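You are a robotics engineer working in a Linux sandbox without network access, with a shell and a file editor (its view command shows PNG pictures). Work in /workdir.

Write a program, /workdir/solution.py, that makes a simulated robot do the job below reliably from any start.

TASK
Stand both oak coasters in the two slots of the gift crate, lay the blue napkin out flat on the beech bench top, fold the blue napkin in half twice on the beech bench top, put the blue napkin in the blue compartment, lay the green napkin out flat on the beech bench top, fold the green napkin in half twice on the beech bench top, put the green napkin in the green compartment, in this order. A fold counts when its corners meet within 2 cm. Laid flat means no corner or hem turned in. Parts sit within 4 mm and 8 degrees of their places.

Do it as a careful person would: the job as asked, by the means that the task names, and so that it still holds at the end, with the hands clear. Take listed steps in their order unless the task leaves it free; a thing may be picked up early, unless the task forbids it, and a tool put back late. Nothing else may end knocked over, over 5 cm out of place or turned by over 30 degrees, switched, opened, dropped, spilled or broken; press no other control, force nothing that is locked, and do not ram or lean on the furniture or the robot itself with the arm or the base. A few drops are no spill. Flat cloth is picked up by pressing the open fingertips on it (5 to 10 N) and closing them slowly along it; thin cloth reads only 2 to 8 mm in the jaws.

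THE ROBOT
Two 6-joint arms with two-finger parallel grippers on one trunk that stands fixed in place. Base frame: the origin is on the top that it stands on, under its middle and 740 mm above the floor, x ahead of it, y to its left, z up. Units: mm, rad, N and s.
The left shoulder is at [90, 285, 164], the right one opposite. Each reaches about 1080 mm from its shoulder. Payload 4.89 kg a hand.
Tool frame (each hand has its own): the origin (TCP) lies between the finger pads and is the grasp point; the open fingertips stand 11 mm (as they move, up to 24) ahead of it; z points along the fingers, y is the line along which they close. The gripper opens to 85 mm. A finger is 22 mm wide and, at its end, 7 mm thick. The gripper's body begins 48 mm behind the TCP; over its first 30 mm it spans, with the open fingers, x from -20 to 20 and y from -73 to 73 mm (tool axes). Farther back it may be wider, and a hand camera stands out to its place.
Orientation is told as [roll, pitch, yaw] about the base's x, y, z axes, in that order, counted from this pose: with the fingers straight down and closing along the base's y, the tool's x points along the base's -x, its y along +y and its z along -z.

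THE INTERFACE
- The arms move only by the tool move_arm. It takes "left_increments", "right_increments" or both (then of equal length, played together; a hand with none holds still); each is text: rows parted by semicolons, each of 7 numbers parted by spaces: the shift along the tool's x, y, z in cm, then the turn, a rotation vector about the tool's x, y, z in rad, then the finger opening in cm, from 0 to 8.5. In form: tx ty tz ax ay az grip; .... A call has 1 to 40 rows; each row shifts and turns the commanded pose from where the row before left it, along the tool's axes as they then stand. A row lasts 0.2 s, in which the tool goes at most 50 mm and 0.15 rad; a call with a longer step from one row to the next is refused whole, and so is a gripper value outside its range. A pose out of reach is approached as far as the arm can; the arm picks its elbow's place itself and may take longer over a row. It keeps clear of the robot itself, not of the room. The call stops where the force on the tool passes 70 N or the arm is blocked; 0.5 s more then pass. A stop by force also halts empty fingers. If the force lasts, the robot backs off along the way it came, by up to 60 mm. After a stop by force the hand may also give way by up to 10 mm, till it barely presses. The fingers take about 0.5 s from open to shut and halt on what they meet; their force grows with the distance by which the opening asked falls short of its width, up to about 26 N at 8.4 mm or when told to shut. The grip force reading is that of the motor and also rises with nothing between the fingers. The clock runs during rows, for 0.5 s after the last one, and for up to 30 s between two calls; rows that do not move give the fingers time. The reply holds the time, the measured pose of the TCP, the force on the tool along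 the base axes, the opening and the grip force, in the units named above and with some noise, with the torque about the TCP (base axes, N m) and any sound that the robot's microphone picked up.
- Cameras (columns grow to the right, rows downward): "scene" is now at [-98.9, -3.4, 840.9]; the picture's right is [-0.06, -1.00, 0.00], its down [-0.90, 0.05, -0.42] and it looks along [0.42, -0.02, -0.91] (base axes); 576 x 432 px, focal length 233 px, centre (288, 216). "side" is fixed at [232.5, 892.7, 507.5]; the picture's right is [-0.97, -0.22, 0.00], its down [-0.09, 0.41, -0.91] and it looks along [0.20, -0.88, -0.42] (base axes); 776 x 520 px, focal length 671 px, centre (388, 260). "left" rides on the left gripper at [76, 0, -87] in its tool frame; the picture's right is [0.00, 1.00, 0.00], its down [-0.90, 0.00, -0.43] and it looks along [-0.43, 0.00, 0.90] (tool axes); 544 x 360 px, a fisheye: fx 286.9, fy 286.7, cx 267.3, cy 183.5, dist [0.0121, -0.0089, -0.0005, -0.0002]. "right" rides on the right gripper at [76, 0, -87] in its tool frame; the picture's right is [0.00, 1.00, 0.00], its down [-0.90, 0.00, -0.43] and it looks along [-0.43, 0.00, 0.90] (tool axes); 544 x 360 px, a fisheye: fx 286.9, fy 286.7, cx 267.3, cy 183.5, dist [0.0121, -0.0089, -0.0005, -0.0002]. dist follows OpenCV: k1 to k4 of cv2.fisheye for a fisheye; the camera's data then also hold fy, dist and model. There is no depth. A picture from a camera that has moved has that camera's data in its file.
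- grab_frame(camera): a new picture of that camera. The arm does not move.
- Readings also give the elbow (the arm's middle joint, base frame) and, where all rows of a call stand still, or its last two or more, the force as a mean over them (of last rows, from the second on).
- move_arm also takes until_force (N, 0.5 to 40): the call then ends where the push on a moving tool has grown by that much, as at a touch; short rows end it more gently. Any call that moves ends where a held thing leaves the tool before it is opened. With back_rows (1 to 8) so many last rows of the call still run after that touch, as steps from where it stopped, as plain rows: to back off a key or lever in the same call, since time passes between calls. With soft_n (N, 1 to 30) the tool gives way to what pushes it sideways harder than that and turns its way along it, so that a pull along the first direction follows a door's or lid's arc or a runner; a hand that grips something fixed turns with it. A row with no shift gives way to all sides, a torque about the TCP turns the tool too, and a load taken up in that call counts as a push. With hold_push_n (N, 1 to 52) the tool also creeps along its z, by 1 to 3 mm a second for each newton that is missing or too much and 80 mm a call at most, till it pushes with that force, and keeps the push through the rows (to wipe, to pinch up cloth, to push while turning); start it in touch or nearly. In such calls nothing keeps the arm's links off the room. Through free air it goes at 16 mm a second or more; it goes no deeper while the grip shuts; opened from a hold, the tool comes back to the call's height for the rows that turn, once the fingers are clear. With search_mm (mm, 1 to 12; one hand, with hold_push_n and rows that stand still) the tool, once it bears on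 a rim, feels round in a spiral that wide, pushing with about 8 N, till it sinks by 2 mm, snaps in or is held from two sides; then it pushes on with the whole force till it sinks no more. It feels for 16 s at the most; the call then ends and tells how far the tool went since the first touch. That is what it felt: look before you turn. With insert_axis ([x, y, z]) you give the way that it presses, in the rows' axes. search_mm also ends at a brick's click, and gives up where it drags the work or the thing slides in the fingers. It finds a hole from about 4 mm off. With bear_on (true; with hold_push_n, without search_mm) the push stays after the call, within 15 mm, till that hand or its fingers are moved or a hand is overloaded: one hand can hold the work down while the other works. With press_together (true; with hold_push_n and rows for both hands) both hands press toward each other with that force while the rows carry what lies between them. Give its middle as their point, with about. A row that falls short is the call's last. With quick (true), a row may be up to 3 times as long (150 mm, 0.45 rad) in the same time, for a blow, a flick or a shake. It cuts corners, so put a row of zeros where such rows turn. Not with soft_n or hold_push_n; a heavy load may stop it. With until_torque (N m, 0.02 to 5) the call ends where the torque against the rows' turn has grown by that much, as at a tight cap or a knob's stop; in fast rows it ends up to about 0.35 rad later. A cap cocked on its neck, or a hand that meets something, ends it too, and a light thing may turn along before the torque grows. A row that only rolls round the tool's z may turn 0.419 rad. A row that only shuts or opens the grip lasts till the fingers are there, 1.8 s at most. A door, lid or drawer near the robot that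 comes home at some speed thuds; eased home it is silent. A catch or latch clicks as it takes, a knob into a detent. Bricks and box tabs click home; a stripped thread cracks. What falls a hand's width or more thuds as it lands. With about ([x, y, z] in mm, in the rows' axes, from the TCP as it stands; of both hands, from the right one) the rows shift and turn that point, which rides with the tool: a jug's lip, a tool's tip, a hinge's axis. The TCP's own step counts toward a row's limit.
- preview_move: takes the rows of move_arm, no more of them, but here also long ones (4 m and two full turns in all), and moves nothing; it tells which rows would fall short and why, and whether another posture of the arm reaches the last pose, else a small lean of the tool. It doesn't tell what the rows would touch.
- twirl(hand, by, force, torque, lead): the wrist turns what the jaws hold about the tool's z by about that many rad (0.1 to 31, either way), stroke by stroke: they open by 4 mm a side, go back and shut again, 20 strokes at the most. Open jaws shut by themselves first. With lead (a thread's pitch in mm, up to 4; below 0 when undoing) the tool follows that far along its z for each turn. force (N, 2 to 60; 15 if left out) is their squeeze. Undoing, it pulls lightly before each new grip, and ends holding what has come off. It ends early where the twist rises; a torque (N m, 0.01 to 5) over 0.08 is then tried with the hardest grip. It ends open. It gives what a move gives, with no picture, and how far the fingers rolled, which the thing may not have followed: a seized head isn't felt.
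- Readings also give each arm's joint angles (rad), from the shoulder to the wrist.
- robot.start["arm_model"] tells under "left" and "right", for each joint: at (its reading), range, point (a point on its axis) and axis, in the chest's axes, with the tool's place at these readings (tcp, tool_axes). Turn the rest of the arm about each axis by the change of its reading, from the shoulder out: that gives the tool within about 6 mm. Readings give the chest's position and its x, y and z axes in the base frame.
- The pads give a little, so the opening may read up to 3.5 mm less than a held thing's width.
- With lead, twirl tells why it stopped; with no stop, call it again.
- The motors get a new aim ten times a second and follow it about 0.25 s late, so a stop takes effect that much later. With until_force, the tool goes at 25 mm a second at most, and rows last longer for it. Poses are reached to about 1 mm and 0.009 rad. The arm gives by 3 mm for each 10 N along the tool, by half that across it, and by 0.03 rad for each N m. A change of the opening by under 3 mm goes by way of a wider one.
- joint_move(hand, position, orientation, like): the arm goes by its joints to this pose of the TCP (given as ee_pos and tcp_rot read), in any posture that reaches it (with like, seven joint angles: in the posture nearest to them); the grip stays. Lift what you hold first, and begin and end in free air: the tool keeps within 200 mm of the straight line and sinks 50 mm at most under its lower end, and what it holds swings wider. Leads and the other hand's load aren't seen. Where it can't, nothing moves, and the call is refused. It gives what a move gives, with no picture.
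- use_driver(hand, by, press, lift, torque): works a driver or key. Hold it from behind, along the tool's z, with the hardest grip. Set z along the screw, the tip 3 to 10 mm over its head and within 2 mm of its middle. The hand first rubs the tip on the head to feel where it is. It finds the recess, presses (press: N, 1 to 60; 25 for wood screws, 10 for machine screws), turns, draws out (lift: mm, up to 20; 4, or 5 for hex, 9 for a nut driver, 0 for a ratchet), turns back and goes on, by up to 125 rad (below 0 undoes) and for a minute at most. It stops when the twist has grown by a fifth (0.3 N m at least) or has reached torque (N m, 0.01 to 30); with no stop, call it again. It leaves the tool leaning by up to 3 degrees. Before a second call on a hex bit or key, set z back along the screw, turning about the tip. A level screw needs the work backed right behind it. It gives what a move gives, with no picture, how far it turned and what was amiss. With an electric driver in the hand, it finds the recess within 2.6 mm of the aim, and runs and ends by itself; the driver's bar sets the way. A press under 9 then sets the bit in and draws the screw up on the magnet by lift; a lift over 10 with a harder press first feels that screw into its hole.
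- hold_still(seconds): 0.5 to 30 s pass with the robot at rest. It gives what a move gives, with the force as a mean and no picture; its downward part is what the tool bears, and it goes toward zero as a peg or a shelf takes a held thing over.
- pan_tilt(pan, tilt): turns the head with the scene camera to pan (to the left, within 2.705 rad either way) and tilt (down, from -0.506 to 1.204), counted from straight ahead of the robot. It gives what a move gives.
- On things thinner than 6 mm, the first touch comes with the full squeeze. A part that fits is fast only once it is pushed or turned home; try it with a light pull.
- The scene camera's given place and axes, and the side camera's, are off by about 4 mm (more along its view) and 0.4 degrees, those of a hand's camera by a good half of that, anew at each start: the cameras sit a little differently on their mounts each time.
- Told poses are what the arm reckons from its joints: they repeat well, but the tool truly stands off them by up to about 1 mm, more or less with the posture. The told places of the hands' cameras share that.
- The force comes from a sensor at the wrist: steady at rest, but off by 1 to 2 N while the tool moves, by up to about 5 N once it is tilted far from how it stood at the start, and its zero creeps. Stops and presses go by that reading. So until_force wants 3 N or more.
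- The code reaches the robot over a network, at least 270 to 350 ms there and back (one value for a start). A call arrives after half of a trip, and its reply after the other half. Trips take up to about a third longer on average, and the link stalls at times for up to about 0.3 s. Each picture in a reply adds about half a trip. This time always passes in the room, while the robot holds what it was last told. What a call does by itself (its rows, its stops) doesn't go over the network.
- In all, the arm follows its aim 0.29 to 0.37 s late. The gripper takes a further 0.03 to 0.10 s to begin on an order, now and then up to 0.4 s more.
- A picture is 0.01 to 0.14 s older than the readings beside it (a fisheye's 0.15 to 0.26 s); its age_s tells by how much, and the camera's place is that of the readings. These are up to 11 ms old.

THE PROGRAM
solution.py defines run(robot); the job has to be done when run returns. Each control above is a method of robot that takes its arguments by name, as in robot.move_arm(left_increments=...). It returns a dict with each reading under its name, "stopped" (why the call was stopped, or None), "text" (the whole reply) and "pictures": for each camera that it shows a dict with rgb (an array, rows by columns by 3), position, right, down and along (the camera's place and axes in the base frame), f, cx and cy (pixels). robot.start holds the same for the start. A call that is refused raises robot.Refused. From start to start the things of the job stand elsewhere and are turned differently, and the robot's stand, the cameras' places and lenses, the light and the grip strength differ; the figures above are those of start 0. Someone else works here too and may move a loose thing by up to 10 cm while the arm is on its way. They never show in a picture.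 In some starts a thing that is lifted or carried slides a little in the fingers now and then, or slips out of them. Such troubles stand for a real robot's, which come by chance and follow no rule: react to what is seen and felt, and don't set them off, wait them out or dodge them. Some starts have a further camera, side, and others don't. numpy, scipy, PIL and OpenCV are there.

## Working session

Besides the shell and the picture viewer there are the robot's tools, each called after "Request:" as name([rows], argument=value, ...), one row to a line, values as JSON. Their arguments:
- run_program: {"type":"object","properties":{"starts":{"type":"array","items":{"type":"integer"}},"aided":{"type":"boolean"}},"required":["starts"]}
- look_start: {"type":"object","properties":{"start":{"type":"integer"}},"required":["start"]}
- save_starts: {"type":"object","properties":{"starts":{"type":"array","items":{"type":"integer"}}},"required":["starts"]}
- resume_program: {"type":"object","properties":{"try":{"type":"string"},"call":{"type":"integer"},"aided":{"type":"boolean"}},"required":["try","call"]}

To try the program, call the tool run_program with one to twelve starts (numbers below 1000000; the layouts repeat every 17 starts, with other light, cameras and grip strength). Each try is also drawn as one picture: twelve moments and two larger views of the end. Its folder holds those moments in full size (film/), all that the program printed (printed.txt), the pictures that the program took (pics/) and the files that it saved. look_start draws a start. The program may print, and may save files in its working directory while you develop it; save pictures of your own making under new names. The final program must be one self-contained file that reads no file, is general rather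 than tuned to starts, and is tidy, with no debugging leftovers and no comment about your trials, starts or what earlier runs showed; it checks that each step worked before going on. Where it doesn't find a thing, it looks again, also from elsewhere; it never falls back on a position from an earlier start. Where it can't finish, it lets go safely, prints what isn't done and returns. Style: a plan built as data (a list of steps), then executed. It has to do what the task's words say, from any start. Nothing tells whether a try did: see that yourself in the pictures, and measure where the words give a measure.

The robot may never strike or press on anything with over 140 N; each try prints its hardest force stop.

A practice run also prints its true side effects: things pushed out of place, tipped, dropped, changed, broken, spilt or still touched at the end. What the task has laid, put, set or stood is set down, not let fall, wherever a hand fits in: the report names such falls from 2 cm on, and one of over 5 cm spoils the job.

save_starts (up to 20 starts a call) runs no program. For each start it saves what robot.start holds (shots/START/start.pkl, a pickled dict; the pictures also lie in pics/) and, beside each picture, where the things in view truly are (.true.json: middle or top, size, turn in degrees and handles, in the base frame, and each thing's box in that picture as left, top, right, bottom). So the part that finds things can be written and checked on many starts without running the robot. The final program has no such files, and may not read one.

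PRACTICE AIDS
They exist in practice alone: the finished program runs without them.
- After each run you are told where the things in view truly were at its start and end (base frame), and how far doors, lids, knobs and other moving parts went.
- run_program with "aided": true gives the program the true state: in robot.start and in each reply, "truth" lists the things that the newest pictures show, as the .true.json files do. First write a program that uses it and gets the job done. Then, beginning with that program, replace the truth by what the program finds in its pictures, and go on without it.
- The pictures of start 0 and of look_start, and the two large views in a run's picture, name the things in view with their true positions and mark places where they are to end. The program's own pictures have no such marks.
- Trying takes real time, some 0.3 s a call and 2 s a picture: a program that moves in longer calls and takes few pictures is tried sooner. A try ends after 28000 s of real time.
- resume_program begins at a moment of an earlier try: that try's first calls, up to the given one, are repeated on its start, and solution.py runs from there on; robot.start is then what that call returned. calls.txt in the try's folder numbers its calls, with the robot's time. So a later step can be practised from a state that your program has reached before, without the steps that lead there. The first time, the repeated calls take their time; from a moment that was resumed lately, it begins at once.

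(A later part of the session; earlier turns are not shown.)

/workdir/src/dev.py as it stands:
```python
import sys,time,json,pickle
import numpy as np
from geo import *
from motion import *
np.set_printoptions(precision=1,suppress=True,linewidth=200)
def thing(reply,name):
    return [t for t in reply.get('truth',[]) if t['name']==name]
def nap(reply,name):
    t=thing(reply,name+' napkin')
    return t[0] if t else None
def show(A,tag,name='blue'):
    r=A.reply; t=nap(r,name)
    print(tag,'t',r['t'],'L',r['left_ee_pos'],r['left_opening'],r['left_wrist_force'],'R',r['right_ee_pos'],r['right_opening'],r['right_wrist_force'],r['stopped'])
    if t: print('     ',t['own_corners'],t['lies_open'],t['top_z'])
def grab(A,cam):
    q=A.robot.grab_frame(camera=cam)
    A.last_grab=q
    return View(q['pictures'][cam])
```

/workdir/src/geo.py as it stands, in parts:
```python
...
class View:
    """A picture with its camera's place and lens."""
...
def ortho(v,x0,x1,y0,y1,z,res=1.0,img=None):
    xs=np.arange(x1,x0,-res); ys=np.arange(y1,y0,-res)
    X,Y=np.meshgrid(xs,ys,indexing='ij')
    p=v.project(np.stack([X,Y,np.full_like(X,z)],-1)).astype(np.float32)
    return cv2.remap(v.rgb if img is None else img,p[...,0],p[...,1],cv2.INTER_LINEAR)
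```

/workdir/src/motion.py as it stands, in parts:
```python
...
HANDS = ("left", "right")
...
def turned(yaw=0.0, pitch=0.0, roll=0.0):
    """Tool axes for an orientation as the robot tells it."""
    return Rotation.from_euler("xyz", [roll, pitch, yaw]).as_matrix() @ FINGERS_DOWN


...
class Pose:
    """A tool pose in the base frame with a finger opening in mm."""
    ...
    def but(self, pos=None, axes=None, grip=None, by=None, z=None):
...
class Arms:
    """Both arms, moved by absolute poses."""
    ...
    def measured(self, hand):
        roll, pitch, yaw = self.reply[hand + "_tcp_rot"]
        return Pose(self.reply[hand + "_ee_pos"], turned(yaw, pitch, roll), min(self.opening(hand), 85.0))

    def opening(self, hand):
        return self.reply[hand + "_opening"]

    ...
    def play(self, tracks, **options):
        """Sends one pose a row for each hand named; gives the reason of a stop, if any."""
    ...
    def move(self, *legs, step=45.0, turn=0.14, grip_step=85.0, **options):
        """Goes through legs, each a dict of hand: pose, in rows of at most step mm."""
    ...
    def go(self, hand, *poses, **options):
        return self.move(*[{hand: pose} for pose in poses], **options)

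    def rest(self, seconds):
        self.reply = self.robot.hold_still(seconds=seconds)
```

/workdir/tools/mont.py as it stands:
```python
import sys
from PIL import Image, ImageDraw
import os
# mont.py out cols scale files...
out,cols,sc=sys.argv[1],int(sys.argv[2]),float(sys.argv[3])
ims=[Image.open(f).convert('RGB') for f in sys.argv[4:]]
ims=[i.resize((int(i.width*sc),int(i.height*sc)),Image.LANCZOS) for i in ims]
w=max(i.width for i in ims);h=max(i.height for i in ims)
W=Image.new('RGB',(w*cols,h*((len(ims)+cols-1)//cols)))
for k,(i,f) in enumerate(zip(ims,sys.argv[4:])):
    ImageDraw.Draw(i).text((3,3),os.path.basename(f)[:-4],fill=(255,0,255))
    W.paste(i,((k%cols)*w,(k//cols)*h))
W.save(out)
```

```bash
cd /workdir; cat >> src/dev.py <<'E'
import os
T0=time.time()
def log(*a):
    with open('log.txt','a') as f: print('[%4.0f]'%(time.time()-T0),*a,file=f)
def start_no(): return int(os.getcwd().split('start')[-1].split('_')[0])
def show(A,tag,name='blue',hands=HANDS):
    r=A.reply; t=nap(r,name)
    s=' '.join('%s %s o%.1f f%s'%(h[0].upper(),r[h+'_ee_pos'],r[h+'_opening'],r[h+'_wrist_force']) for h in hands)
    log(tag,'t',r['t'],s,(r['stopped'] or '')[:70], '\n         %s %s %s'%(np.array(t['own_corners']).astype(int).tolist(),t['lies_open'],t['top_z']) if t else '')
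NS=[0]
def snap(A,cam,tag):
    q=A.robot.grab_frame(camera=cam)
    NS[0]+=1
    os.makedirs('snaps',exist_ok=True)
    base='snaps/%03d_%s_%s'%(NS[0],tag,cam)
    p=q['pictures'][cam]
    Image.fromarray(p['rgb']).save(base+'.png')
    d={k:(v.tolist() if hasattr(v,'tolist') else v) for k,v in p.items() if k!='rgb'}
    d['truth']=q.get('truth'); d['reply']={k:v for k,v in A.reply.items() if k not in('pictures','truth','text','arm_model')}
    json.dump(d,open(base+'.json','w'))
    return View(p)
def tip_ahead(g): return 11+np.sqrt(56.8**2-(g/2-5.4)**2)-43.0
def cloth_mask(rgb,name):
    f=cv2.GaussianBlur(rgb,(0,0),0.7).astype(float)+1
    r,g,b=f[...,0],f[...,1],f[...,2]
    if name=='blue': return (b>r*1.15)&(b>g*1.05)&(b>25)
    return (g>r*1.05)&(g>b*1.15)&(g>25)
def sil(v,name,near,z=3):
    m=ortho(v,0,720,-700,700,z,1.0,(cloth_mask(v.rgb,name)*255).astype(np.uint8))>127
    n,lab,st,ce=cv2.connectedComponentsWithStats(m.astype(np.uint8))
    best=None
    for i in range(1,n):
        if st[i,4]<1500: continue
        c=np.array([720-ce[i][1],700-ce[i][0]]); d=np.linalg.norm(c-near[:2])
        if best is None or d<best[0]: best=(d,i)
    r,c=np.nonzero(lab==best[1])
    return np.stack([720-r,700-c],1).astype(float)
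def wrap(a,mid=0.0,per=np.pi): return (a-mid+per/2)%per-per/2+mid
E
cat > solution.py <<'E'
import sys,os; sys.path.insert(0,'/workdir/src')
from dev import *
N='green'
def pinch(A,h,p,yaw,g,mode):
    P=Pose([p[0],p[1],70],turned(yaw),g)
    A.go(h,P.but(z=max(100,min(A.aim[h].pos[2],150))),P.but(z=tip_ahead(g)+8))
    A.go(h,P.but(z=tip_ahead(g)-6),step=5,until_force=4)
    show(A,'touch',N,[h])
    z0=A.measured(h).pos[2]-tip_ahead(g)
    n=int(np.ceil(g/6))
    if mode==0:
        tr=[A.aim[h].but(z=z0-1.5+tip_ahead(g))]+[A.aim[h].but(z=z0-1.5+tip_ahead(x),grip=x,by=[0.3*(i%2),0,0]) for i,x in enumerate(np.linspace(g,0,n+1)[1:])]
        tr+=[tr[-1].but(by=[0.3,0,0])]
        A.play({h:tr})
    else:
        tr=[A.aim[h].but(z=A.aim[h].pos[2]+tip_ahead(x)-tip_ahead(g),grip=x,by=[0.3*(i%2),0,0]) for i,x in enumerate(np.linspace(g,0,n+1)[1:])]
        A.play({h:tr},hold_push_n=7)
    show(A,'closed mode %d'%mode,N,[h])
def run(robot):
    A=Arms(robot); st=start_no(); h='left'
    cy=thing(A.reply,'plywood gift crate')[0]['centre'][1]
    c=np.array(nap(A.reply,N)['centre'])
    A.move({h:Pose([c[0]-20,c[1],230],turned(0,0.2),85),'right':Pose([450,-520,330],turned(),85)})
    v=snap(A,h,'heap')
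    pts=sil(v,N,c,10)
    pts=pts[pts[:,1]>cy+200]
    tip=pts[np.argmin(pts[:,0])]
    u=pts[np.linalg.norm(pts-tip,axis=1)<45].mean(0)-tip; u/=np.linalg.norm(u)
    pinch(A,h,tip+u*22,wrap(np.arctan2(u[1],u[0])),45,st%2)
    y0=min(cy+170,140)
    for k in range(4):
        P=A.aim[h]
        A.go(h,P.but(z=200),P.but(pos=[240,y0,410]))
        A.rest(0.5)
        show(A,'hang',N,[h]); snap(A,h,'hang%d'%k); snap(A,'side','hang%d'%k)
        if A.opening(h)>0.25:
            low=min(q[2] for q in nap(A.reply,N)['own_corners']); L=410-25-low
            yaw=A.reply[h+'_tcp_rot'][2]
            dy=[0,np.pi/2,np.pi][(st//4+k)%3] if k else 0
            yaw2=wrap(yaw+dy,-0.8,2*np.pi)
            P=A.aim[h]; Ps=[P.but(axes=turned(yaw+(yaw2-yaw)*f)) for f in (0.5,1)]
            P=Ps[-1]
            log('lay turn',yaw,yaw2)
            A.go(h,*Ps,P.but(pos=[240,y0-15,L+15]),P.but(pos=[240,y0-0.55*L,0.5*L+25]),P.but(pos=[240,y0-L-10,50]),P.but(pos=[240,y0-L-25,30]),step=40,turn=0.149)
            P=A.aim[h]
            A.go(h,P.but(grip=30,by=[0,0,1]),P.but(grip=30,by=[0,0,2]),P.but(grip=30,z=80))
            A.go(h,Pose([260,y0-L/2,260],turned((yaw2)/2,0.2),85),Pose([260,y0-L/2,280],turned(0,0.3),85))
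        else:
            log('EMPTY'); A.go(h,Pose([260,y0-100,280],turned(0,0.3),85))
        show(A,'laid',N,[h])
        v=snap(A,h,'laid%d'%k)
        if k==3: break
        t=nap(A.reply,N); pts=sil(v,N,np.array(t['centre']))
        cs=np.array(t['own_corners']); tip=cs[np.argmax(cs[:,1])][:2]
        u=pts[np.linalg.norm(pts-tip,axis=1)<40].mean(0)-tip; u/=np.linalg.norm(u)
        a=np.arctan2(u[1],u[0]); var=(st+k)%4
        d,da,g=[(20,0,45),(15,np.pi/2,45),(30,np.pi/2,40),(25,np.pi/4,40)][var]
        log('variant',var,'tip',tip,'u',np.degrees(a))
        pinch(A,h,tip+u*d,wrap(a+da,-0.6),g,st%2)
        snap(A,h,'pinch%d_v%d'%(k+1,var))
E
```

```text
(no output)
```

Request:
run_program(starts=[0,1,2,3,4,5,6,7], aided=true)

```text
start 0: the program ran to its end; ended at 103 s after 47 calls; force stops 0; side effects: none; picture: runs/005_start0/film.png
truly, at the start (base frame, mm): oak coaster middle [540.0, 388.0, 53.0], turned -8.0 degrees; oak coaster middle [548.0, 444.0, 53.0], turned -8.0 degrees; blue napkin middle [455.0, -278.0, 21.0], its own corners [[453.0, -302.0, 1.0], [529.0, -297.0, 2.0], [520.0, -264.0, 9.0], [360.0, -245.0, 1.0]], 23% lying open; beech bench top top [325.0, -25.0, 0.0], turned -90.0 degrees; blue compartment top [475.0, -133.0, 6.0], turned 0.0 degrees; green napkin middle [506.0, 271.0, 20.0], its own corners [[511.0, 256.0, 1.0], [576.0, 297.0, 19.0], [560.0, 266.0, 42.0], [428.0, 247.0, 6.0]], 19% lying open; green compartment top [475.0, 83.0, 6.0], turned 0.0 degrees; light switch rocker middle [735.0, 300.0, 403.0], turned to 7.0 degrees (shut -7.0, open 7.0); coaster holder middle [544.0, 416.0, 12.0], turned -8.0 degrees; plywood gift crate middle [475.0, -25.0, 18.0], turned 0.0 degrees; door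 lever middle [772.0, 712.0, 281.0], turned to -0.0 degrees (shut 0.0, open 40.0); folded teal t-shirt middle [522.0, -516.0, 30.0], turned -89.0 degrees; yellow t-shirt middle [270.0, 400.0, 33.0], its own corners (two of the hem, then the upper outer ends) [[306.0, 487.0, 2.0], [178.0, 386.0, 2.0], [253.0, 363.0, 1.0], [357.0, 439.0, 1.0]], the middle of its top edge [317.0, 330.0, 10.0], 21% lying open; folded teal t-shirt middle [525.0, -514.0, 10.0], turned -91.0 degrees
truly, at the end (base frame, mm): oak coaster middle [540.0, 388.0, 53.0], turned -8.0 degrees; oak coaster middle [548.0, 444.0, 53.0], turned -8.0 degrees; blue napkin middle [455.0, -278.0, 21.0], its own corners [[453.0, -302.0, 1.0], [529.0, -297.0, 2.0], [520.0, -264.0, 9.0], [360.0, -245.0, 1.0]], 23% lying open; beech bench top top [325.0, -25.0, 0.0], turned -90.0 degrees; blue compartment top [475.0, -133.0, 6.0], turned 0.0 degrees; green napkin middle [246.0, -40.0, 9.0], its own corners [[238.0, 104.0, 4.0], [240.0, -34.0, 1.0], [219.0, -152.0, 6.0], [238.0, 30.0, 5.0]], 44% lying open; green compartment top [475.0, 83.0, 6.0], turned 0.0 degrees; folded teal t-shirt middle [522.0, -516.0, 30.0], turned -89.0 degrees; folded teal t-shirt middle [525.0, -514.0, 10.0], turned -91.0 degrees; plywood gift crate middle [475.0, -25.0, 18.0], turned 0.0 degrees; red t-shirt middle [270.0, -451.0, 34.0], its own corners (two of the hem, then the upper outer ends) [[357.0, -486.0, 2.0], [258.0, -359.0, 2.0], [233.0, -434.0, 1.0], [309.0, -537.0, 1.0]], the middle of its top edge [200.0, -497.0, 10.0], 21% lying open; fire extinguisher middle [661.0, -751.0, 70.0], turned -90.0 degrees
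truly, parts that move: light switch rocker turns from -7 (shut) to 7 (open) degrees: 7 at the start, 7 to 7 on the way, 7 at the end; door lever turns from 0 (shut) to 40 (open) degrees: -0 at the start, -0 to -0 on the way, -0 at the end

start 1: the program ran to its end; ended at 131 s after 49 calls; force stops 0; side effects: none; picture: runs/005_start1/film.png
truly, at the start (base frame, mm): oak coaster middle [513.0, 430.0, 53.0], turned -33.0 degrees; oak coaster middle [543.0, 476.0, 53.0], turned -33.0 degrees; blue napkin middle [455.0, -279.0, 21.0], its own corners [[453.0, -302.0, 1.0], [528.0, -297.0, 2.0], [520.0, -264.0, 9.0], [360.0, -245.0, 1.0]], 23% lying open; beech bench top top [325.0, -25.0, 0.0], turned -90.0 degrees; blue compartment top [475.0, -133.0, 6.0], turned 0.0 degrees; green napkin middle [490.0, 257.0, 15.0], its own corners [[489.0, 247.0, 1.0], [571.0, 254.0, 7.0], [597.0, 279.0, 1.0], [371.0, 316.0, 2.0]], 35% lying open; green compartment top [475.0, 83.0, 6.0], turned 0.0 degrees; light switch rocker middle [736.0, 300.0, 403.0], turned to 7.0 degrees (shut -7.0, open 7.0); plywood gift crate middle [475.0, -25.0, 18.0], turned 0.0 degrees; coaster holder middle [528.0, 453.0, 12.0], turned -33.0 degrees; door lever middle [772.0, 711.0, 281.0], turned to -0.0 degrees (shut 0.0, open 40.0); yellow t-shirt middle [271.0, 400.0, 33.0], its own corners (two of the hem, then the upper outer ends) [[306.0, 487.0, 2.0], [179.0, 386.0, 2.0], [253.0, 363.0, 1.0], [357.0, 439.0, 1.0]], the middle of its top edge [317.0, 329.0, 10.0], 21% lying open; folded teal t-shirt middle [522.0, -516.0, 30.0], turned -90.0 degrees; folded teal t-shirt middle [525.0, -514.0, 10.0], turned -91.0 degrees
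truly, at the end (base frame, mm): oak coaster middle [513.0, 430.0, 53.0], turned -33.0 degrees; oak coaster middle [543.0, 476.0, 53.0], turned -33.0 degrees; blue napkin middle [455.0, -279.0, 21.0], its own corners [[453.0, -302.0, 1.0], [528.0, -297.0, 2.0], [520.0, -264.0, 9.0], [360.0, -245.0, 1.0]], 23% lying open; beech bench top top [325.0, -25.0, 0.0], turned -90.0 degrees; blue compartment top [475.0, -133.0, 6.0], turned 0.0 degrees; green napkin middle [264.0, -60.0, 9.0], its own corners [[267.0, 2.0, 25.0], [234.0, -151.0, 21.0], [191.0, 24.0, 10.0], [276.0, 44.0, 12.0]], 41% lying open; green compartment top [475.0, 83.0, 6.0], turned 0.0 degrees; folded teal t-shirt middle [522.0, -516.0, 30.0], turned -90.0 degrees; folded teal t-shirt middle [525.0, -514.0, 10.0], turned -91.0 degrees; plywood gift crate middle [475.0, -25.0, 18.0], turned 0.0 degrees; red t-shirt middle [270.0, -451.0, 34.0], its own corners (two of the hem, then the upper outer ends) [[357.0, -486.0, 2.0], [258.0, -359.0, 2.0], [233.0, -434.0, 1.0], [309.0, -537.0, 1.0]], the middle of its top edge [200.0, -497.0, 10.0], 21% lying open; fire extinguisher middle [661.0, -751.0, 70.0], turned -90.0 degrees
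truly, parts that move: light switch rocker turns from -7 (shut) to 7 (open) degrees: 7 at the start, 7 to 7 on the way, 7 at the end; door lever turns from 0 (shut) to 40 (open) degrees: -0 at the start, -0 to -0 on the way, -0 at the end

start 2: the program ran to its end; ended at 115 s after 49 calls; force stops 0; side effects: none; picture: runs/005_start2/film.png
truly, at the start (base frame, mm): oak coaster middle [637.0, 383.0, 53.0], turned 27.0 degrees; oak coaster middle [612.0, 433.0, 53.0], turned 27.0 degrees; blue napkin middle [455.0, -279.0, 21.0], its own corners [[453.0, -302.0, 1.0], [528.0, -297.0, 2.0], [520.0, -264.0, 9.0], [360.0, -245.0, 1.0]], 23% lying open; beech bench top top [325.0, -25.0, 0.0], turned -90.0 degrees; blue compartment top [475.0, -133.0, 6.0], turned 0.0 degrees; green napkin middle [486.0, 285.0, 21.0], its own corners [[488.0, 272.0, 1.0], [562.0, 284.0, 2.0], [543.0, 269.0, 22.0], [405.0, 280.0, 2.0]], 19% lying open; green compartment top [475.0, 83.0, 6.0], turned 0.0 degrees; light switch rocker middle [736.0, 300.0, 403.0], turned to 7.0 degrees (shut -7.0, open 7.0); coaster holder middle [625.0, 408.0, 12.0], turned 27.0 degrees; plywood gift crate middle [475.0, -25.0, 18.0], turned 0.0 degrees; door lever middle [772.0, 711.0, 281.0], turned to -0.0 degrees (shut 0.0, open 40.0); folded teal t-shirt middle [522.0, -516.0, 30.0], turned -90.0 degrees; folded teal t-shirt middle [525.0, -514.0, 10.0], turned -91.0 degrees; yellow t-shirt middle [271.0, 400.0, 33.0], its own corners (two of the hem, then the upper outer ends) [[306.0, 487.0, 2.0], [179.0, 386.0, 2.0], [253.0, 363.0, 1.0], [357.0, 439.0, 1.0]], the middle of its top edge [317.0, 329.0, 10.0], 21% lying open
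truly, at the end (base frame, mm): oak coaster middle [637.0, 383.0, 53.0], turned 27.0 degrees; oak coaster middle [612.0, 433.0, 53.0], turned 27.0 degrees; blue napkin middle [455.0, -279.0, 21.0], its own corners [[453.0, -302.0, 1.0], [528.0, -297.0, 2.0], [520.0, -264.0, 9.0], [360.0, -245.0, 1.0]], 23% lying open; beech bench top top [325.0, -25.0, 0.0], turned -90.0 degrees; blue compartment top [475.0, -133.0, 6.0], turned 0.0 degrees; green napkin middle [211.0, -18.0, 8.0], its own corners [[245.0, 54.0, 12.0], [251.0, -70.0, 10.0], [266.0, 49.0, 40.0], [170.0, 86.0, 1.0]], 39% lying open; green compartment top [475.0, 83.0, 6.0], turned 0.0 degrees; folded teal t-shirt middle [522.0, -516.0, 30.0], turned -90.0 degrees; folded teal t-shirt middle [525.0, -514.0, 10.0], turned -91.0 degrees; plywood gift crate middle [475.0, -25.0, 18.0], turned 0.0 degrees; red t-shirt middle [270.0, -451.0, 34.0], its own corners (two of the hem, then the upper outer ends) [[357.0, -486.0, 2.0], [258.0, -359.0, 2.0], [233.0, -434.0, 1.0], [309.0, -537.0, 1.0]], the middle of its top edge [200.0, -497.0, 10.0], 21% lying open; fire extinguisher middle [661.0, -751.0, 70.0], turned -90.0 degrees; yellow t-shirt middle [271.0, 400.0, 33.0], its own corners (two of the hem, then the upper outer ends) [[306.0, 487.0, 2.0], [179.0, 386.0, 2.0], [253.0, 363.0, 1.0], [357.0, 439.0, 1.0]], the middle of its top edge [317.0, 329.0, 10.0], 21% lying open
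truly, parts that move: light switch rocker turns from -7 (shut) to 7 (open) degrees: 7 at the start, 7 to 7 on the way, 7 at the end; door lever turns from 0 (shut) to 40 (open) degrees: -0 at the start, -0 to -0 on the way, -0 at the end

start 3: the program ran to its end; ended at 112 s after 49 calls; force stops 0; side effects: none; picture: runs/005_start3/film.png
truly, at the start (base frame, mm): oak coaster middle [473.0, 341.0, 53.0], turned -27.0 degrees; oak coaster middle [498.0, 391.0, 53.0], turned -27.0 degrees; blue napkin middle [455.0, -378.0, 21.0], its own corners [[453.0, -402.0, 1.0], [529.0, -397.0, 2.0], [520.0, -364.0, 9.0], [360.0, -345.0, 1.0]], 23% lying open; beech bench top top [325.0, -125.0, 0.0], turned -90.0 degrees; blue compartment top [475.0, -233.0, 6.0], turned 0.0 degrees; green napkin middle [488.0, 168.0, 20.0], its own corners [[496.0, 161.0, 1.0], [556.0, 159.0, 10.0], [562.0, 140.0, 1.0], [394.0, 210.0, 12.0]], 21% lying open; green compartment top [475.0, -17.0, 6.0], turned 0.0 degrees; light switch rocker middle [735.0, 200.0, 403.0], turned to 7.0 degrees (shut -7.0, open 7.0); folded teal t-shirt middle [522.0, -616.0, 30.0], turned -89.0 degrees; folded teal t-shirt middle [525.0, -614.0, 10.0], turned -91.0 degrees; coaster holder middle [485.0, 366.0, 12.0], turned -27.0 degrees; plywood gift crate middle [475.0, -125.0, 18.0], turned 0.0 degrees; yellow t-shirt middle [270.0, 300.0, 33.0], its own corners (two of the hem, then the upper outer ends) [[306.0, 387.0, 2.0], [179.0, 286.0, 2.0], [253.0, 263.0, 1.0], [357.0, 339.0, 1.0]], the middle of its top edge [317.0, 230.0, 10.0], 21% lying open
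truly, at the end (base frame, mm): oak coaster middle [473.0, 341.0, 53.0], turned -27.0 degrees; oak coaster middle [498.0, 391.0, 53.0], turned -27.0 degrees; blue napkin middle [455.0, -378.0, 21.0], its own corners [[453.0, -402.0, 1.0], [529.0, -397.0, 2.0], [520.0, -364.0, 9.0], [360.0, -345.0, 1.0]], 23% lying open; beech bench top top [325.0, -125.0, 0.0], turned -90.0 degrees; blue compartment top [475.0, -233.0, 6.0], turned 0.0 degrees; green napkin middle [246.0, -95.0, 11.0], its own corners [[285.0, -230.0, 19.0], [263.0, -74.0, 11.0], [249.0, 28.0, 8.0], [206.0, -42.0, 1.0]], 35% lying open; green compartment top [475.0, -17.0, 6.0], turned 0.0 degrees; folded teal t-shirt middle [522.0, -616.0, 30.0], turned -89.0 degrees; folded teal t-shirt middle [525.0, -614.0, 10.0], turned -91.0 degrees; plywood gift crate middle [475.0, -125.0, 18.0], turned 0.0 degrees; red t-shirt middle [270.0, -551.0, 34.0], its own corners (two of the hem, then the upper outer ends) [[357.0, -586.0, 2.0], [258.0, -459.0, 2.0], [233.0, -534.0, 1.0], [309.0, -637.0, 1.0]], the middle of its top edge [200.0, -597.0, 10.0], 21% lying open
truly, parts that move: light switch rocker turns from -7 (shut) to 7 (open) degrees: 7 at the start, 7 to 7 on the way, 7 at the end

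start 4: the program ran to its end; ended at 116 s after 49 calls; force stops 0; side effects: none; picture: runs/005_start4/film.png
truly, at the start (base frame, mm): oak coaster middle [464.0, 424.0, 53.0], turned -15.0 degrees; oak coaster middle [478.0, 478.0, 53.0], turned -15.0 degrees; blue napkin middle [455.0, -278.0, 21.0], its own corners [[453.0, -302.0, 1.0], [529.0, -297.0, 2.0], [520.0, -264.0, 9.0], [360.0, -245.0, 1.0]], 23% lying open; beech bench top top [325.0, -25.0, 0.0], turned -90.0 degrees; blue compartment top [475.0, -133.0, 6.0], turned 0.0 degrees; green napkin middle [470.0, 259.0, 15.0], its own corners [[475.0, 239.0, 1.0], [568.0, 272.0, 12.0], [528.0, 263.0, 48.0], [337.0, 266.0, 1.0]], 31% lying open; green compartment top [475.0, 83.0, 6.0], turned 0.0 degrees; light switch rocker middle [735.0, 300.0, 403.0], turned to 7.0 degrees (shut -7.0, open 7.0); plywood gift crate middle [475.0, -25.0, 18.0], turned 0.0 degrees; coaster holder middle [471.0, 451.0, 12.0], turned -15.0 degrees; yellow t-shirt middle [270.0, 400.0, 33.0], its own corners (two of the hem, then the upper outer ends) [[306.0, 487.0, 2.0], [178.0, 386.0, 2.0], [253.0, 363.0, 1.0], [357.0, 439.0, 1.0]], the middle of its top edge [317.0, 330.0, 10.0], 21% lying open; folded teal t-shirt middle [522.0, -516.0, 30.0], turned -89.0 degrees
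truly, at the end (base frame, mm): oak coaster middle [464.0, 424.0, 53.0], turned -15.0 degrees; oak coaster middle [478.0, 478.0, 53.0], turned -15.0 degrees; blue napkin middle [455.0, -278.0, 21.0], its own corners [[453.0, -302.0, 1.0], [529.0, -297.0, 2.0], [520.0, -264.0, 9.0], [360.0, -245.0, 1.0]], 23% lying open; beech bench top top [325.0, -25.0, 0.0], turned -90.0 degrees; blue compartment top [475.0, -133.0, 6.0], turned 0.0 degrees; green napkin middle [230.0, -41.0, 7.0], its own corners [[221.0, -35.0, 1.0], [217.0, -112.0, 2.0], [269.0, 39.0, 6.0], [205.0, 77.0, 12.0]], 39% lying open; green compartment top [475.0, 83.0, 6.0], turned 0.0 degrees; folded teal t-shirt middle [522.0, -516.0, 30.0], turned -89.0 degrees; folded teal t-shirt middle [525.0, -514.0, 10.0], turned -91.0 degrees; plywood gift crate middle [475.0, -25.0, 18.0], turned 0.0 degrees; red t-shirt middle [270.0, -451.0, 34.0], its own corners (two of the hem, then the upper outer ends) [[357.0, -486.0, 2.0], [258.0, -359.0, 2.0], [233.0, -434.0, 1.0], [309.0, -537.0, 1.0]], the middle of its top edge [200.0, -497.0, 10.0], 21% lying open; fire extinguisher middle [661.0, -751.0, 70.0], turned -90.0 degrees
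truly, parts that move: light switch rocker turns from -7 (shut) to 7 (open) degrees: 7 at the start, 7 to 7 on the way, 7 at the end

start 5: the program ran to its end; ended at 99 s after 47 calls; force stops 1, the hardest at 70 N; side effects: none; picture: runs/005_start5/film.png
truly, at the start (base frame, mm): oak coaster middle [466.0, 464.0, 53.0], turned -16.0 degrees; oak coaster middle [481.0, 518.0, 53.0], turned -16.0 degrees; blue napkin middle [455.0, -229.0, 21.0], its own corners [[453.0, -252.0, 1.0], [528.0, -247.0, 2.0], [520.0, -214.0, 9.0], [360.0, -195.0, 1.0]], 23% lying open; beech bench top top [325.0, 25.0, 0.0], turned -90.0 degrees; blue compartment top [475.0, -83.0, 6.0], turned 0.0 degrees; green napkin middle [491.0, 287.0, 16.0], its own corners [[479.0, 252.0, 1.0], [568.0, 334.0, 1.0], [537.0, 300.0, 23.0], [394.0, 321.0, 1.0]], 29% lying open; green compartment top [475.0, 133.0, 6.0], turned 0.0 degrees; plywood gift crate middle [475.0, 25.0, 18.0], turned 0.0 degrees; yellow t-shirt middle [270.0, 451.0, 33.0], its own corners (two of the hem, then the upper outer ends) [[306.0, 537.0, 2.0], [179.0, 437.0, 2.0], [253.0, 413.0, 1.0], [357.0, 489.0, 1.0]], the middle of its top edge [317.0, 380.0, 11.0], 21% lying open
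truly, at the end (base frame, mm): oak coaster middle [466.0, 464.0, 53.0], turned -16.0 degrees; oak coaster middle [481.0, 518.0, 53.0], turned -16.0 degrees; blue napkin middle [455.0, -229.0, 21.0], its own corners [[453.0, -252.0, 1.0], [528.0, -247.0, 2.0], [520.0, -214.0, 9.0], [360.0, -195.0, 1.0]], 23% lying open; beech bench top top [325.0, 25.0, 0.0], turned -90.0 degrees; blue compartment top [475.0, -83.0, 6.0], turned 0.0 degrees; green napkin middle [255.0, -14.0, 13.0], its own corners [[180.0, 1.0, 4.0], [304.0, 97.0, 22.0], [281.0, -116.0, 3.0], [211.0, -127.0, 13.0]], 28% lying open; green compartment top [475.0, 133.0, 6.0], turned 0.0 degrees; folded teal t-shirt middle [522.0, -466.0, 30.0], turned -90.0 degrees; folded teal t-shirt middle [525.0, -464.0, 10.0], turned -91.0 degrees; plywood gift crate middle [475.0, 25.0, 18.0], turned 0.0 degrees; red t-shirt middle [270.0, -401.0, 34.0], its own corners (two of the hem, then the upper outer ends) [[357.0, -436.0, 2.0], [258.0, -309.0, 2.0], [233.0, -384.0, 1.0], [309.0, -487.0, 1.0]], the middle of its top edge [200.0, -447.0, 10.0], 21% lying open; fire extinguisher middle [661.0, -701.0, 70.0], turned -90.0 degrees
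truly, parts that move: light switch rocker turns from -7 (shut) to 7 (open) degrees: 7 at the start, 7 to 7 on the way, 7 at the end

start 6: the program ran to its end; ended at 120 s after 49 calls; force stops 0; side effects: none; picture: runs/005_start6/film.png
truly, at the start (base frame, mm): oak coaster middle [492.0, 460.0, 53.0], turned 24.0 degrees; oak coaster middle [469.0, 512.0, 53.0], turned 24.0 degrees; blue napkin middle [455.0, -279.0, 21.0], its own corners [[453.0, -302.0, 1.0], [528.0, -297.0, 2.0], [520.0, -264.0, 9.0], [360.0, -245.0, 1.0]], 23% lying open; beech bench top top [325.0, -25.0, 0.0], turned -90.0 degrees; blue compartment top [475.0, -133.0, 6.0], turned 0.0 degrees; green napkin middle [494.0, 255.0, 18.0], its own corners [[499.0, 240.0, 1.0], [571.0, 270.0, 2.0], [562.0, 234.0, 27.0], [448.0, 218.0, 8.0]], 18% lying open; green compartment top [475.0, 83.0, 6.0], turned 0.0 degrees; plywood gift crate middle [475.0, -25.0, 18.0], turned 0.0 degrees; coaster holder middle [481.0, 486.0, 12.0], turned 24.0 degrees; yellow t-shirt middle [269.0, 402.0, 32.0], its own corners (two of the hem, then the upper outer ends) [[306.0, 487.0, 2.0], [179.0, 388.0, 2.0], [253.0, 363.0, 1.0], [357.0, 439.0, 1.0]], the middle of its top edge [317.0, 330.0, 13.0], 21% lying open; folded teal t-shirt middle [522.0, -516.0, 30.0], turned -90.0 degrees; door lever middle [772.0, 711.0, 281.0], turned to -0.0 degrees (shut 0.0, open 40.0)
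truly, at the end (base frame, mm): oak coaster middle [492.0, 460.0, 53.0], turned 24.0 degrees; oak coaster middle [469.0, 512.0, 53.0], turned 24.0 degrees; blue napkin middle [455.0, -279.0, 21.0], its own corners [[453.0, -302.0, 1.0], [528.0, -297.0, 2.0], [520.0, -264.0, 9.0], [360.0, -245.0, 1.0]], 23% lying open; beech bench top top [325.0, -25.0, 0.0], turned -90.0 degrees; blue compartment top [475.0, -133.0, 6.0], turned 0.0 degrees; green napkin middle [256.0, -43.0, 8.0], its own corners [[229.0, 17.0, 1.0], [227.0, -164.0, 15.0], [128.0, -59.0, 2.0], [270.0, 70.0, 1.0]], 47% lying open; green compartment top [475.0, 83.0, 6.0], turned 0.0 degrees; folded teal t-shirt middle [522.0, -516.0, 30.0], turned -90.0 degrees; folded teal t-shirt middle [525.0, -514.0, 10.0], turned -91.0 degrees; plywood gift crate middle [475.0, -25.0, 18.0], turned 0.0 degrees; red t-shirt middle [270.0, -451.0, 34.0], its own corners (two of the hem, then the upper outer ends) [[357.0, -486.0, 2.0], [258.0, -359.0, 2.0], [233.0, -434.0, 1.0], [309.0, -537.0, 1.0]], the middle of its top edge [200.0, -497.0, 10.0], 21% lying open; fire extinguisher middle [661.0, -751.0, 70.0], turned -90.0 degrees
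truly, parts that move: door lever turns from 0 (shut) to 40 (open) degrees: -0 at the start, -0 to -0 on the way, -0 at the end; light switch rocker turns from -7 (shut) to 7 (open) degrees: 7 at the start, 7 to 7 on the way, 7 at the end

start 7: the program ran to its end; ended at 99 s after 45 calls; force stops 0; side effects: none; picture: runs/005_start7/film.png
truly, at the start (base frame, mm): oak coaster middle [607.0, 344.0, 53.0], turned -2.0 degrees; oak coaster middle [609.0, 400.0, 53.0], turned -2.0 degrees; blue napkin middle [455.0, -279.0, 21.0], its own corners [[453.0, -302.0, 1.0], [528.0, -297.0, 2.0], [520.0, -264.0, 9.0], [360.0, -245.0, 1.0]], 23% lying open; beech bench top top [325.0, -25.0, 0.0], turned -90.0 degrees; blue compartment top [475.0, -133.0, 6.0], turned 0.0 degrees; green napkin middle [478.0, 249.0, 13.0], its own corners [[502.0, 227.0, 1.0], [565.0, 269.0, 11.0], [560.0, 286.0, 4.0], [340.0, 278.0, 1.0]], 39% lying open; green compartment top [475.0, 83.0, 6.0], turned 0.0 degrees; light switch rocker middle [736.0, 300.0, 403.0], turned to 7.0 degrees (shut -7.0, open 7.0); coaster holder middle [608.0, 372.0, 12.0], turned -2.0 degrees; plywood gift crate middle [475.0, -25.0, 18.0], turned 0.0 degrees; folded teal t-shirt middle [522.0, -516.0, 30.0], turned -90.0 degrees; folded teal t-shirt middle [525.0, -514.0, 10.0], turned -91.0 degrees; yellow t-shirt middle [271.0, 400.0, 33.0], its own corners (two of the hem, then the upper outer ends) [[306.0, 487.0, 2.0], [179.0, 386.0, 2.0], [253.0, 363.0, 1.0], [357.0, 439.0, 1.0]], the middle of its top edge [317.0, 329.0, 10.0], 21% lying open
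truly, at the end (base frame, mm): oak coaster middle [607.0, 344.0, 53.0], turned -2.0 degrees; oak coaster middle [609.0, 400.0, 53.0], turned -2.0 degrees; blue napkin middle [455.0, -279.0, 21.0], its own corners [[453.0, -302.0, 1.0], [528.0, -297.0, 2.0], [520.0, -264.0, 9.0], [360.0, -245.0, 1.0]], 23% lying open; beech bench top top [325.0, -25.0, 0.0], turned -90.0 degrees; blue compartment top [475.0, -133.0, 6.0], turned 0.0 degrees; green napkin middle [246.0, 144.0, 18.0], its own corners [[297.0, 162.0, 1.0], [336.0, 82.0, 1.0], [315.0, 109.0, 1.0], [188.0, 237.0, 7.0]], 26% lying open; green compartment top [475.0, 83.0, 6.0], turned 0.0 degrees; folded teal t-shirt middle [522.0, -516.0, 30.0], turned -90.0 degrees; folded teal t-shirt middle [525.0, -514.0, 10.0], turned -91.0 degrees; plywood gift crate middle [475.0, -25.0, 18.0], turned 0.0 degrees; red t-shirt middle [270.0, -451.0, 34.0], its own corners (two of the hem, then the upper outer ends) [[357.0, -486.0, 2.0], [258.0, -359.0, 2.0], [233.0, -434.0, 1.0], [309.0, -537.0, 1.0]], the middle of its top edge [200.0, -497.0, 10.0], 21% lying open; yellow t-shirt middle [271.0, 400.0, 33.0], its own corners (two of the hem, then the upper outer ends) [[306.0, 487.0, 2.0], [179.0, 386.0, 2.0], [253.0, 363.0, 1.0], [357.0, 439.0, 1.0]], the middle of its top edge [317.0, 329.0, 10.0], 21% lying open; fire extinguisher middle [661.0, -751.0, 70.0], turned -90.0 degrees
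truly, parts that move: light switch rocker turns from -7 (shut) to 7 (open) degrees: 7 at the start, 7 to 7 on the way, 7 at the end
```

```bash
cd /workdir; cp solution.py src/exp_hang.py; for s in 0 1 2 3 4 5 6 7; do tail -2 runs/005_start$s/log.txt | head -1 | cut -c1-20; done | tr '\n' ' '; echo; for s in 0 1; do grep -A1 -E "touch|closed" runs/005_start$s/log.txt | grep -E "touch|closed" | cut -c1-90 | head -6; done; for s in 0 1 2 3 4 5 6 7; do echo S$s; grep -E "variant|hang|EMPTY|passed" runs/005_start$s/log.txt | sed -E 's/.*variant ([0-9]).*/v\1/; s/.*hang.* (o[0-9.]+) .*/\1/' | tr '\n' ' '; done; python3 tools/mont.py view/a.png 5 0.62 $(for s in 0 1 2 3 4 5 6 7; do ls runs/005_start$s/snaps/*{heap,laid}*left.png; done)
```

```text
[ 346] laid t 102.7  [ 433] laid t 130.5  [ 385] laid t 114.8  [ 349] laid t 111.8  [ 339] laid t 115.5  [ 242] laid t 98.1 L [ 396] laid t 119.2  [ 221] laid t 98.3 L 
[  13] touch t 7.5 L [430.9, 276.5, 23.0] o45.6 f[-0.9, 0.2, 1.7] stopped in row 3 (left h
[  47] closed mode 0 t 16.6 L [430.8, 276.2, 25.8] o6.4 f[-0.5, -0.1, 5.5]  
[ 104] touch t 37.3 L [228.8, 36.2, 23.7] o45.6 f[-0.3, 0.6, 2.4] stopped in row 3 (left h
[ 116] closed mode 0 t 41.2 L [228.8, 36.1, 26.5] o2.4 f[-1.6, 1.4, 5.5]  
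[ 189] touch t 62.8 L [245.8, 95.1, 24.1] o45.6 f[-1.1, 0.9, 1.7] stopped in row 3 (left h
[ 208] closed mode 0 t 71.7 L [246.3, 94.7, 26.6] o0.0 f[-0.9, -1.0, 4.7]  
[  12] touch t 7.3 L [396.5, 308.0, 23.5] o44.8 f[-0.5, -0.2, 2.3] stopped in row 3 (left 
[  39] closed mode 1 t 15.9 L [396.9, 308.3, 25.9] o2.0 f[0.6, -0.6, 6.6]  
[ 102] touch t 36.6 L [310.8, 30.7, 24.2] o44.8 f[0.5, 0.0, 1.7] stopped in row 3 (left ha
[ 131] closed mode 1 t 44.8 L [311.0, 30.5, 26.5] o6.4 f[-1.3, 0.1, 5.9]  
[ 189] touch t 67.7 L [302.0, 65.6, 25.1] o40.4 f[0.0, -0.1, 2.2] stopped in row 3 (left h
[ 211] closed mode 1 t 76.3 L [301.5, 65.5, 26.5] o8.4 f[-1.2, 0.7, 9.1]  
S0
[  13] touch t 7.5 L [430.9, 276.5, 23.0] o45.6 f[-0.9, 0.2, 1.7] stopped in row 3 (left hand): the force on the tool changed by as much  o2.4 v0 [ 104] touch t 37.3 L [228.8, 36.2, 23.7] o45.6 f[-0.3, 0.6, 2.4] stopped in row 3 (left hand): the force on the tool changed by as much  o2.4 v1 [ 189] touch t 62.8 L [245.8, 95.1, 24.1] o45.6 f[-1.1, 0.9, 1.7] stopped in row 3 (left hand): the force on the tool changed by as much  o0.0 [ 223] EMPTY v2 [ 241] touch t 83.7 L [253.8, 84.3, 24.1] o40.4 f[-0.2, -0.1, 2.0] stopped in row 3 (left hand): the force on the tool changed by as much  o1.6 S1
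[  12] touch t 7.3 L [396.5, 308.0, 23.5] o44.8 f[-0.5, -0.2, 2.3] stopped in row 3 (left hand): the force on the tool changed by as much  o2.0 v1 [ 102] touch t 36.6 L [310.8, 30.7, 24.2] o44.8 f[0.5, 0.0, 1.7] stopped in row 3 (left hand): the force on the tool changed by as much  o2.0 v2 [ 189] touch t 67.7 L [302.0, 65.6, 25.1] o40.4 f[0.0, -0.1, 2.2] stopped in row 3 (left hand): the force on the tool changed by as much  o2.0 v3 [ 320] touch t 101.5 L [254.0, 161.3, 24.1] o40.0 f[0.1, -0.2, 0.3] stopped in row 3 (left hand): the force on the tool changed by as much  o2.0 S2
[  13] touch t 7.2 L [418.9, 315.7, 22.3] o45.1 f[0.6, 0.0, 2.1] stopped in row 3 (left hand): the force on the tool changed by as much  o2.8 v2 [  98] touch t 35.4 L [241.3, 74.6, 23.3] o37.2 f[0.7, 0.1, 1.8] stopped in row 3 (left hand): the force on the tool changed by as much  o2.0 v3 [ 168] touch t 61.8 L [278.4, 25.7, 23.0] o39.5 f[-0.4, 0.3, 2.6] stopped in row 3 (left hand): the force on the tool changed by as much  o2.5 v0 [ 265] touch t 90.9 L [281.2, 63.2, 22.8] o44.8 f[-0.4, 0.2, 1.5] stopped in row 3 (left hand): the force on the tool changed by as much  o2.0 S3
[  12] touch t 6.9 L [404.2, 181.9, 22.9] o45.1 f[0.0, -0.3, 1.6] stopped in row 3 (left hand): the force on the tool changed by as much  o1.9 v3 [  82] touch t 32.1 L [297.4, 23.3, 23.5] o40.3 f[0.8, -0.1, 2.7] stopped in row 3 (left hand): the force on the tool changed by as much  o1.9 v0 [ 157] touch t 63.5 L [299.1, 0.5, 23.5] o45.6 f[0.1, -0.7, 2.5] stopped in row 3 (left hand): the force on the tool changed by as much  o2.4 v1 [ 268] touch t 95.7 L [199.6, 13.2, 23.0] o45.1 f[0.3, -0.9, 1.4] stopped in row 3 (left hand): the force on the tool changed by as much  o1.7 S4
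[  11] touch t 7.0 L [361.5, 272.0, 23.1] o45.1 f[-0.7, 0.2, 4.6] stopped in row 3 (left hand): the force on the tool changed by as much  o1.7 v0 [  91] touch t 37.6 L [279.7, 82.5, 23.0] o45.6 f[-0.8, 0.1, 2.0] stopped in row 3 (left hand): the force on the tool changed by as much  o1.9 v1 [ 169] touch t 70.4 L [228.7, 130.4, 22.7] o45.1 f[0.0, 0.6, 1.9] stopped in row 3 (left hand): the force on the tool changed by as much  o1.9 v2 [ 228] touch t 95.1 L [246.3, 31.7, 23.7] o40.1 f[-0.3, 0.5, 2.5] stopped in row 3 (left hand): the force on the tool changed by as much  o1.7 S5
[  14] touch t 8.8 L [406.2, 320.6, 23.6] o45.2 f[-0.2, 0.4, 4.0] stopped in row 3 (left hand): the force on the tool changed by as much  o0.8 v1 [  69] touch t 31.9 L [364.2, 70.1, 57.3] o45.6 f[-0.1, -0.6, 1.5] stopped in row 2 (left hand): the force on the tool changed by as much  o0.0 [  83] EMPTY v2 [  94] touch t 49.7 L [355.4, 56.7, 24.0] o40.8 f[0.3, 0.5, 2.2] stopped in row 3 (left hand): the force on the tool changed by as much  o2.0 v3 [ 145] touch t 73.7 L [250.4, 57.7, 24.7] o40.4 f[0.5, 0.0, 2.2] stopped in row 3 (left hand): the force on the tool changed by as much  o2.0 S6
[  17] touch t 8.1 L [422.7, 251.7, 23.6] o44.9 f[0.6, 0.7, 2.3] stopped in row 3 (left hand): the force on the tool changed by as much  o2.3 v2 [  94] touch t 32.9 L [179.8, 63.5, 24.2] o40.5 f[0.0, 0.1, 1.8] stopped in row 3 (left hand): the force on the tool changed by as much  o2.3 v3 [ 169] touch t 65.2 L [203.9, 74.9, 24.0] o40.0 f[0.6, 0.6, 4.0] stopped in row 3 (left hand): the force on the tool changed by as much  o2.1 v0 [ 283] touch t 96.5 L [173.2, 40.7, 23.4] o45.3 f[0.2, 0.1, 1.5] stopped in row 3 (left hand): the force on the tool changed by as much  o6.0 S7
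[  10] touch t 7.1 L [370.1, 275.3, 23.2] o44.9 f[0.9, 0.7, 0.7] stopped in row 3 (left hand): the force on the tool changed by as much  o1.6 v3 [ 112] touch t 41.7 L [283.7, 39.2, 24.6] o40.0 f[0.4, 1.2, 1.7] stopped in row 3 (left hand): the force on the tool changed by as much  o2.3 v0 o0.0 [ 190] EMPTY v1 o0.0 [ 218] EMPTY 
```

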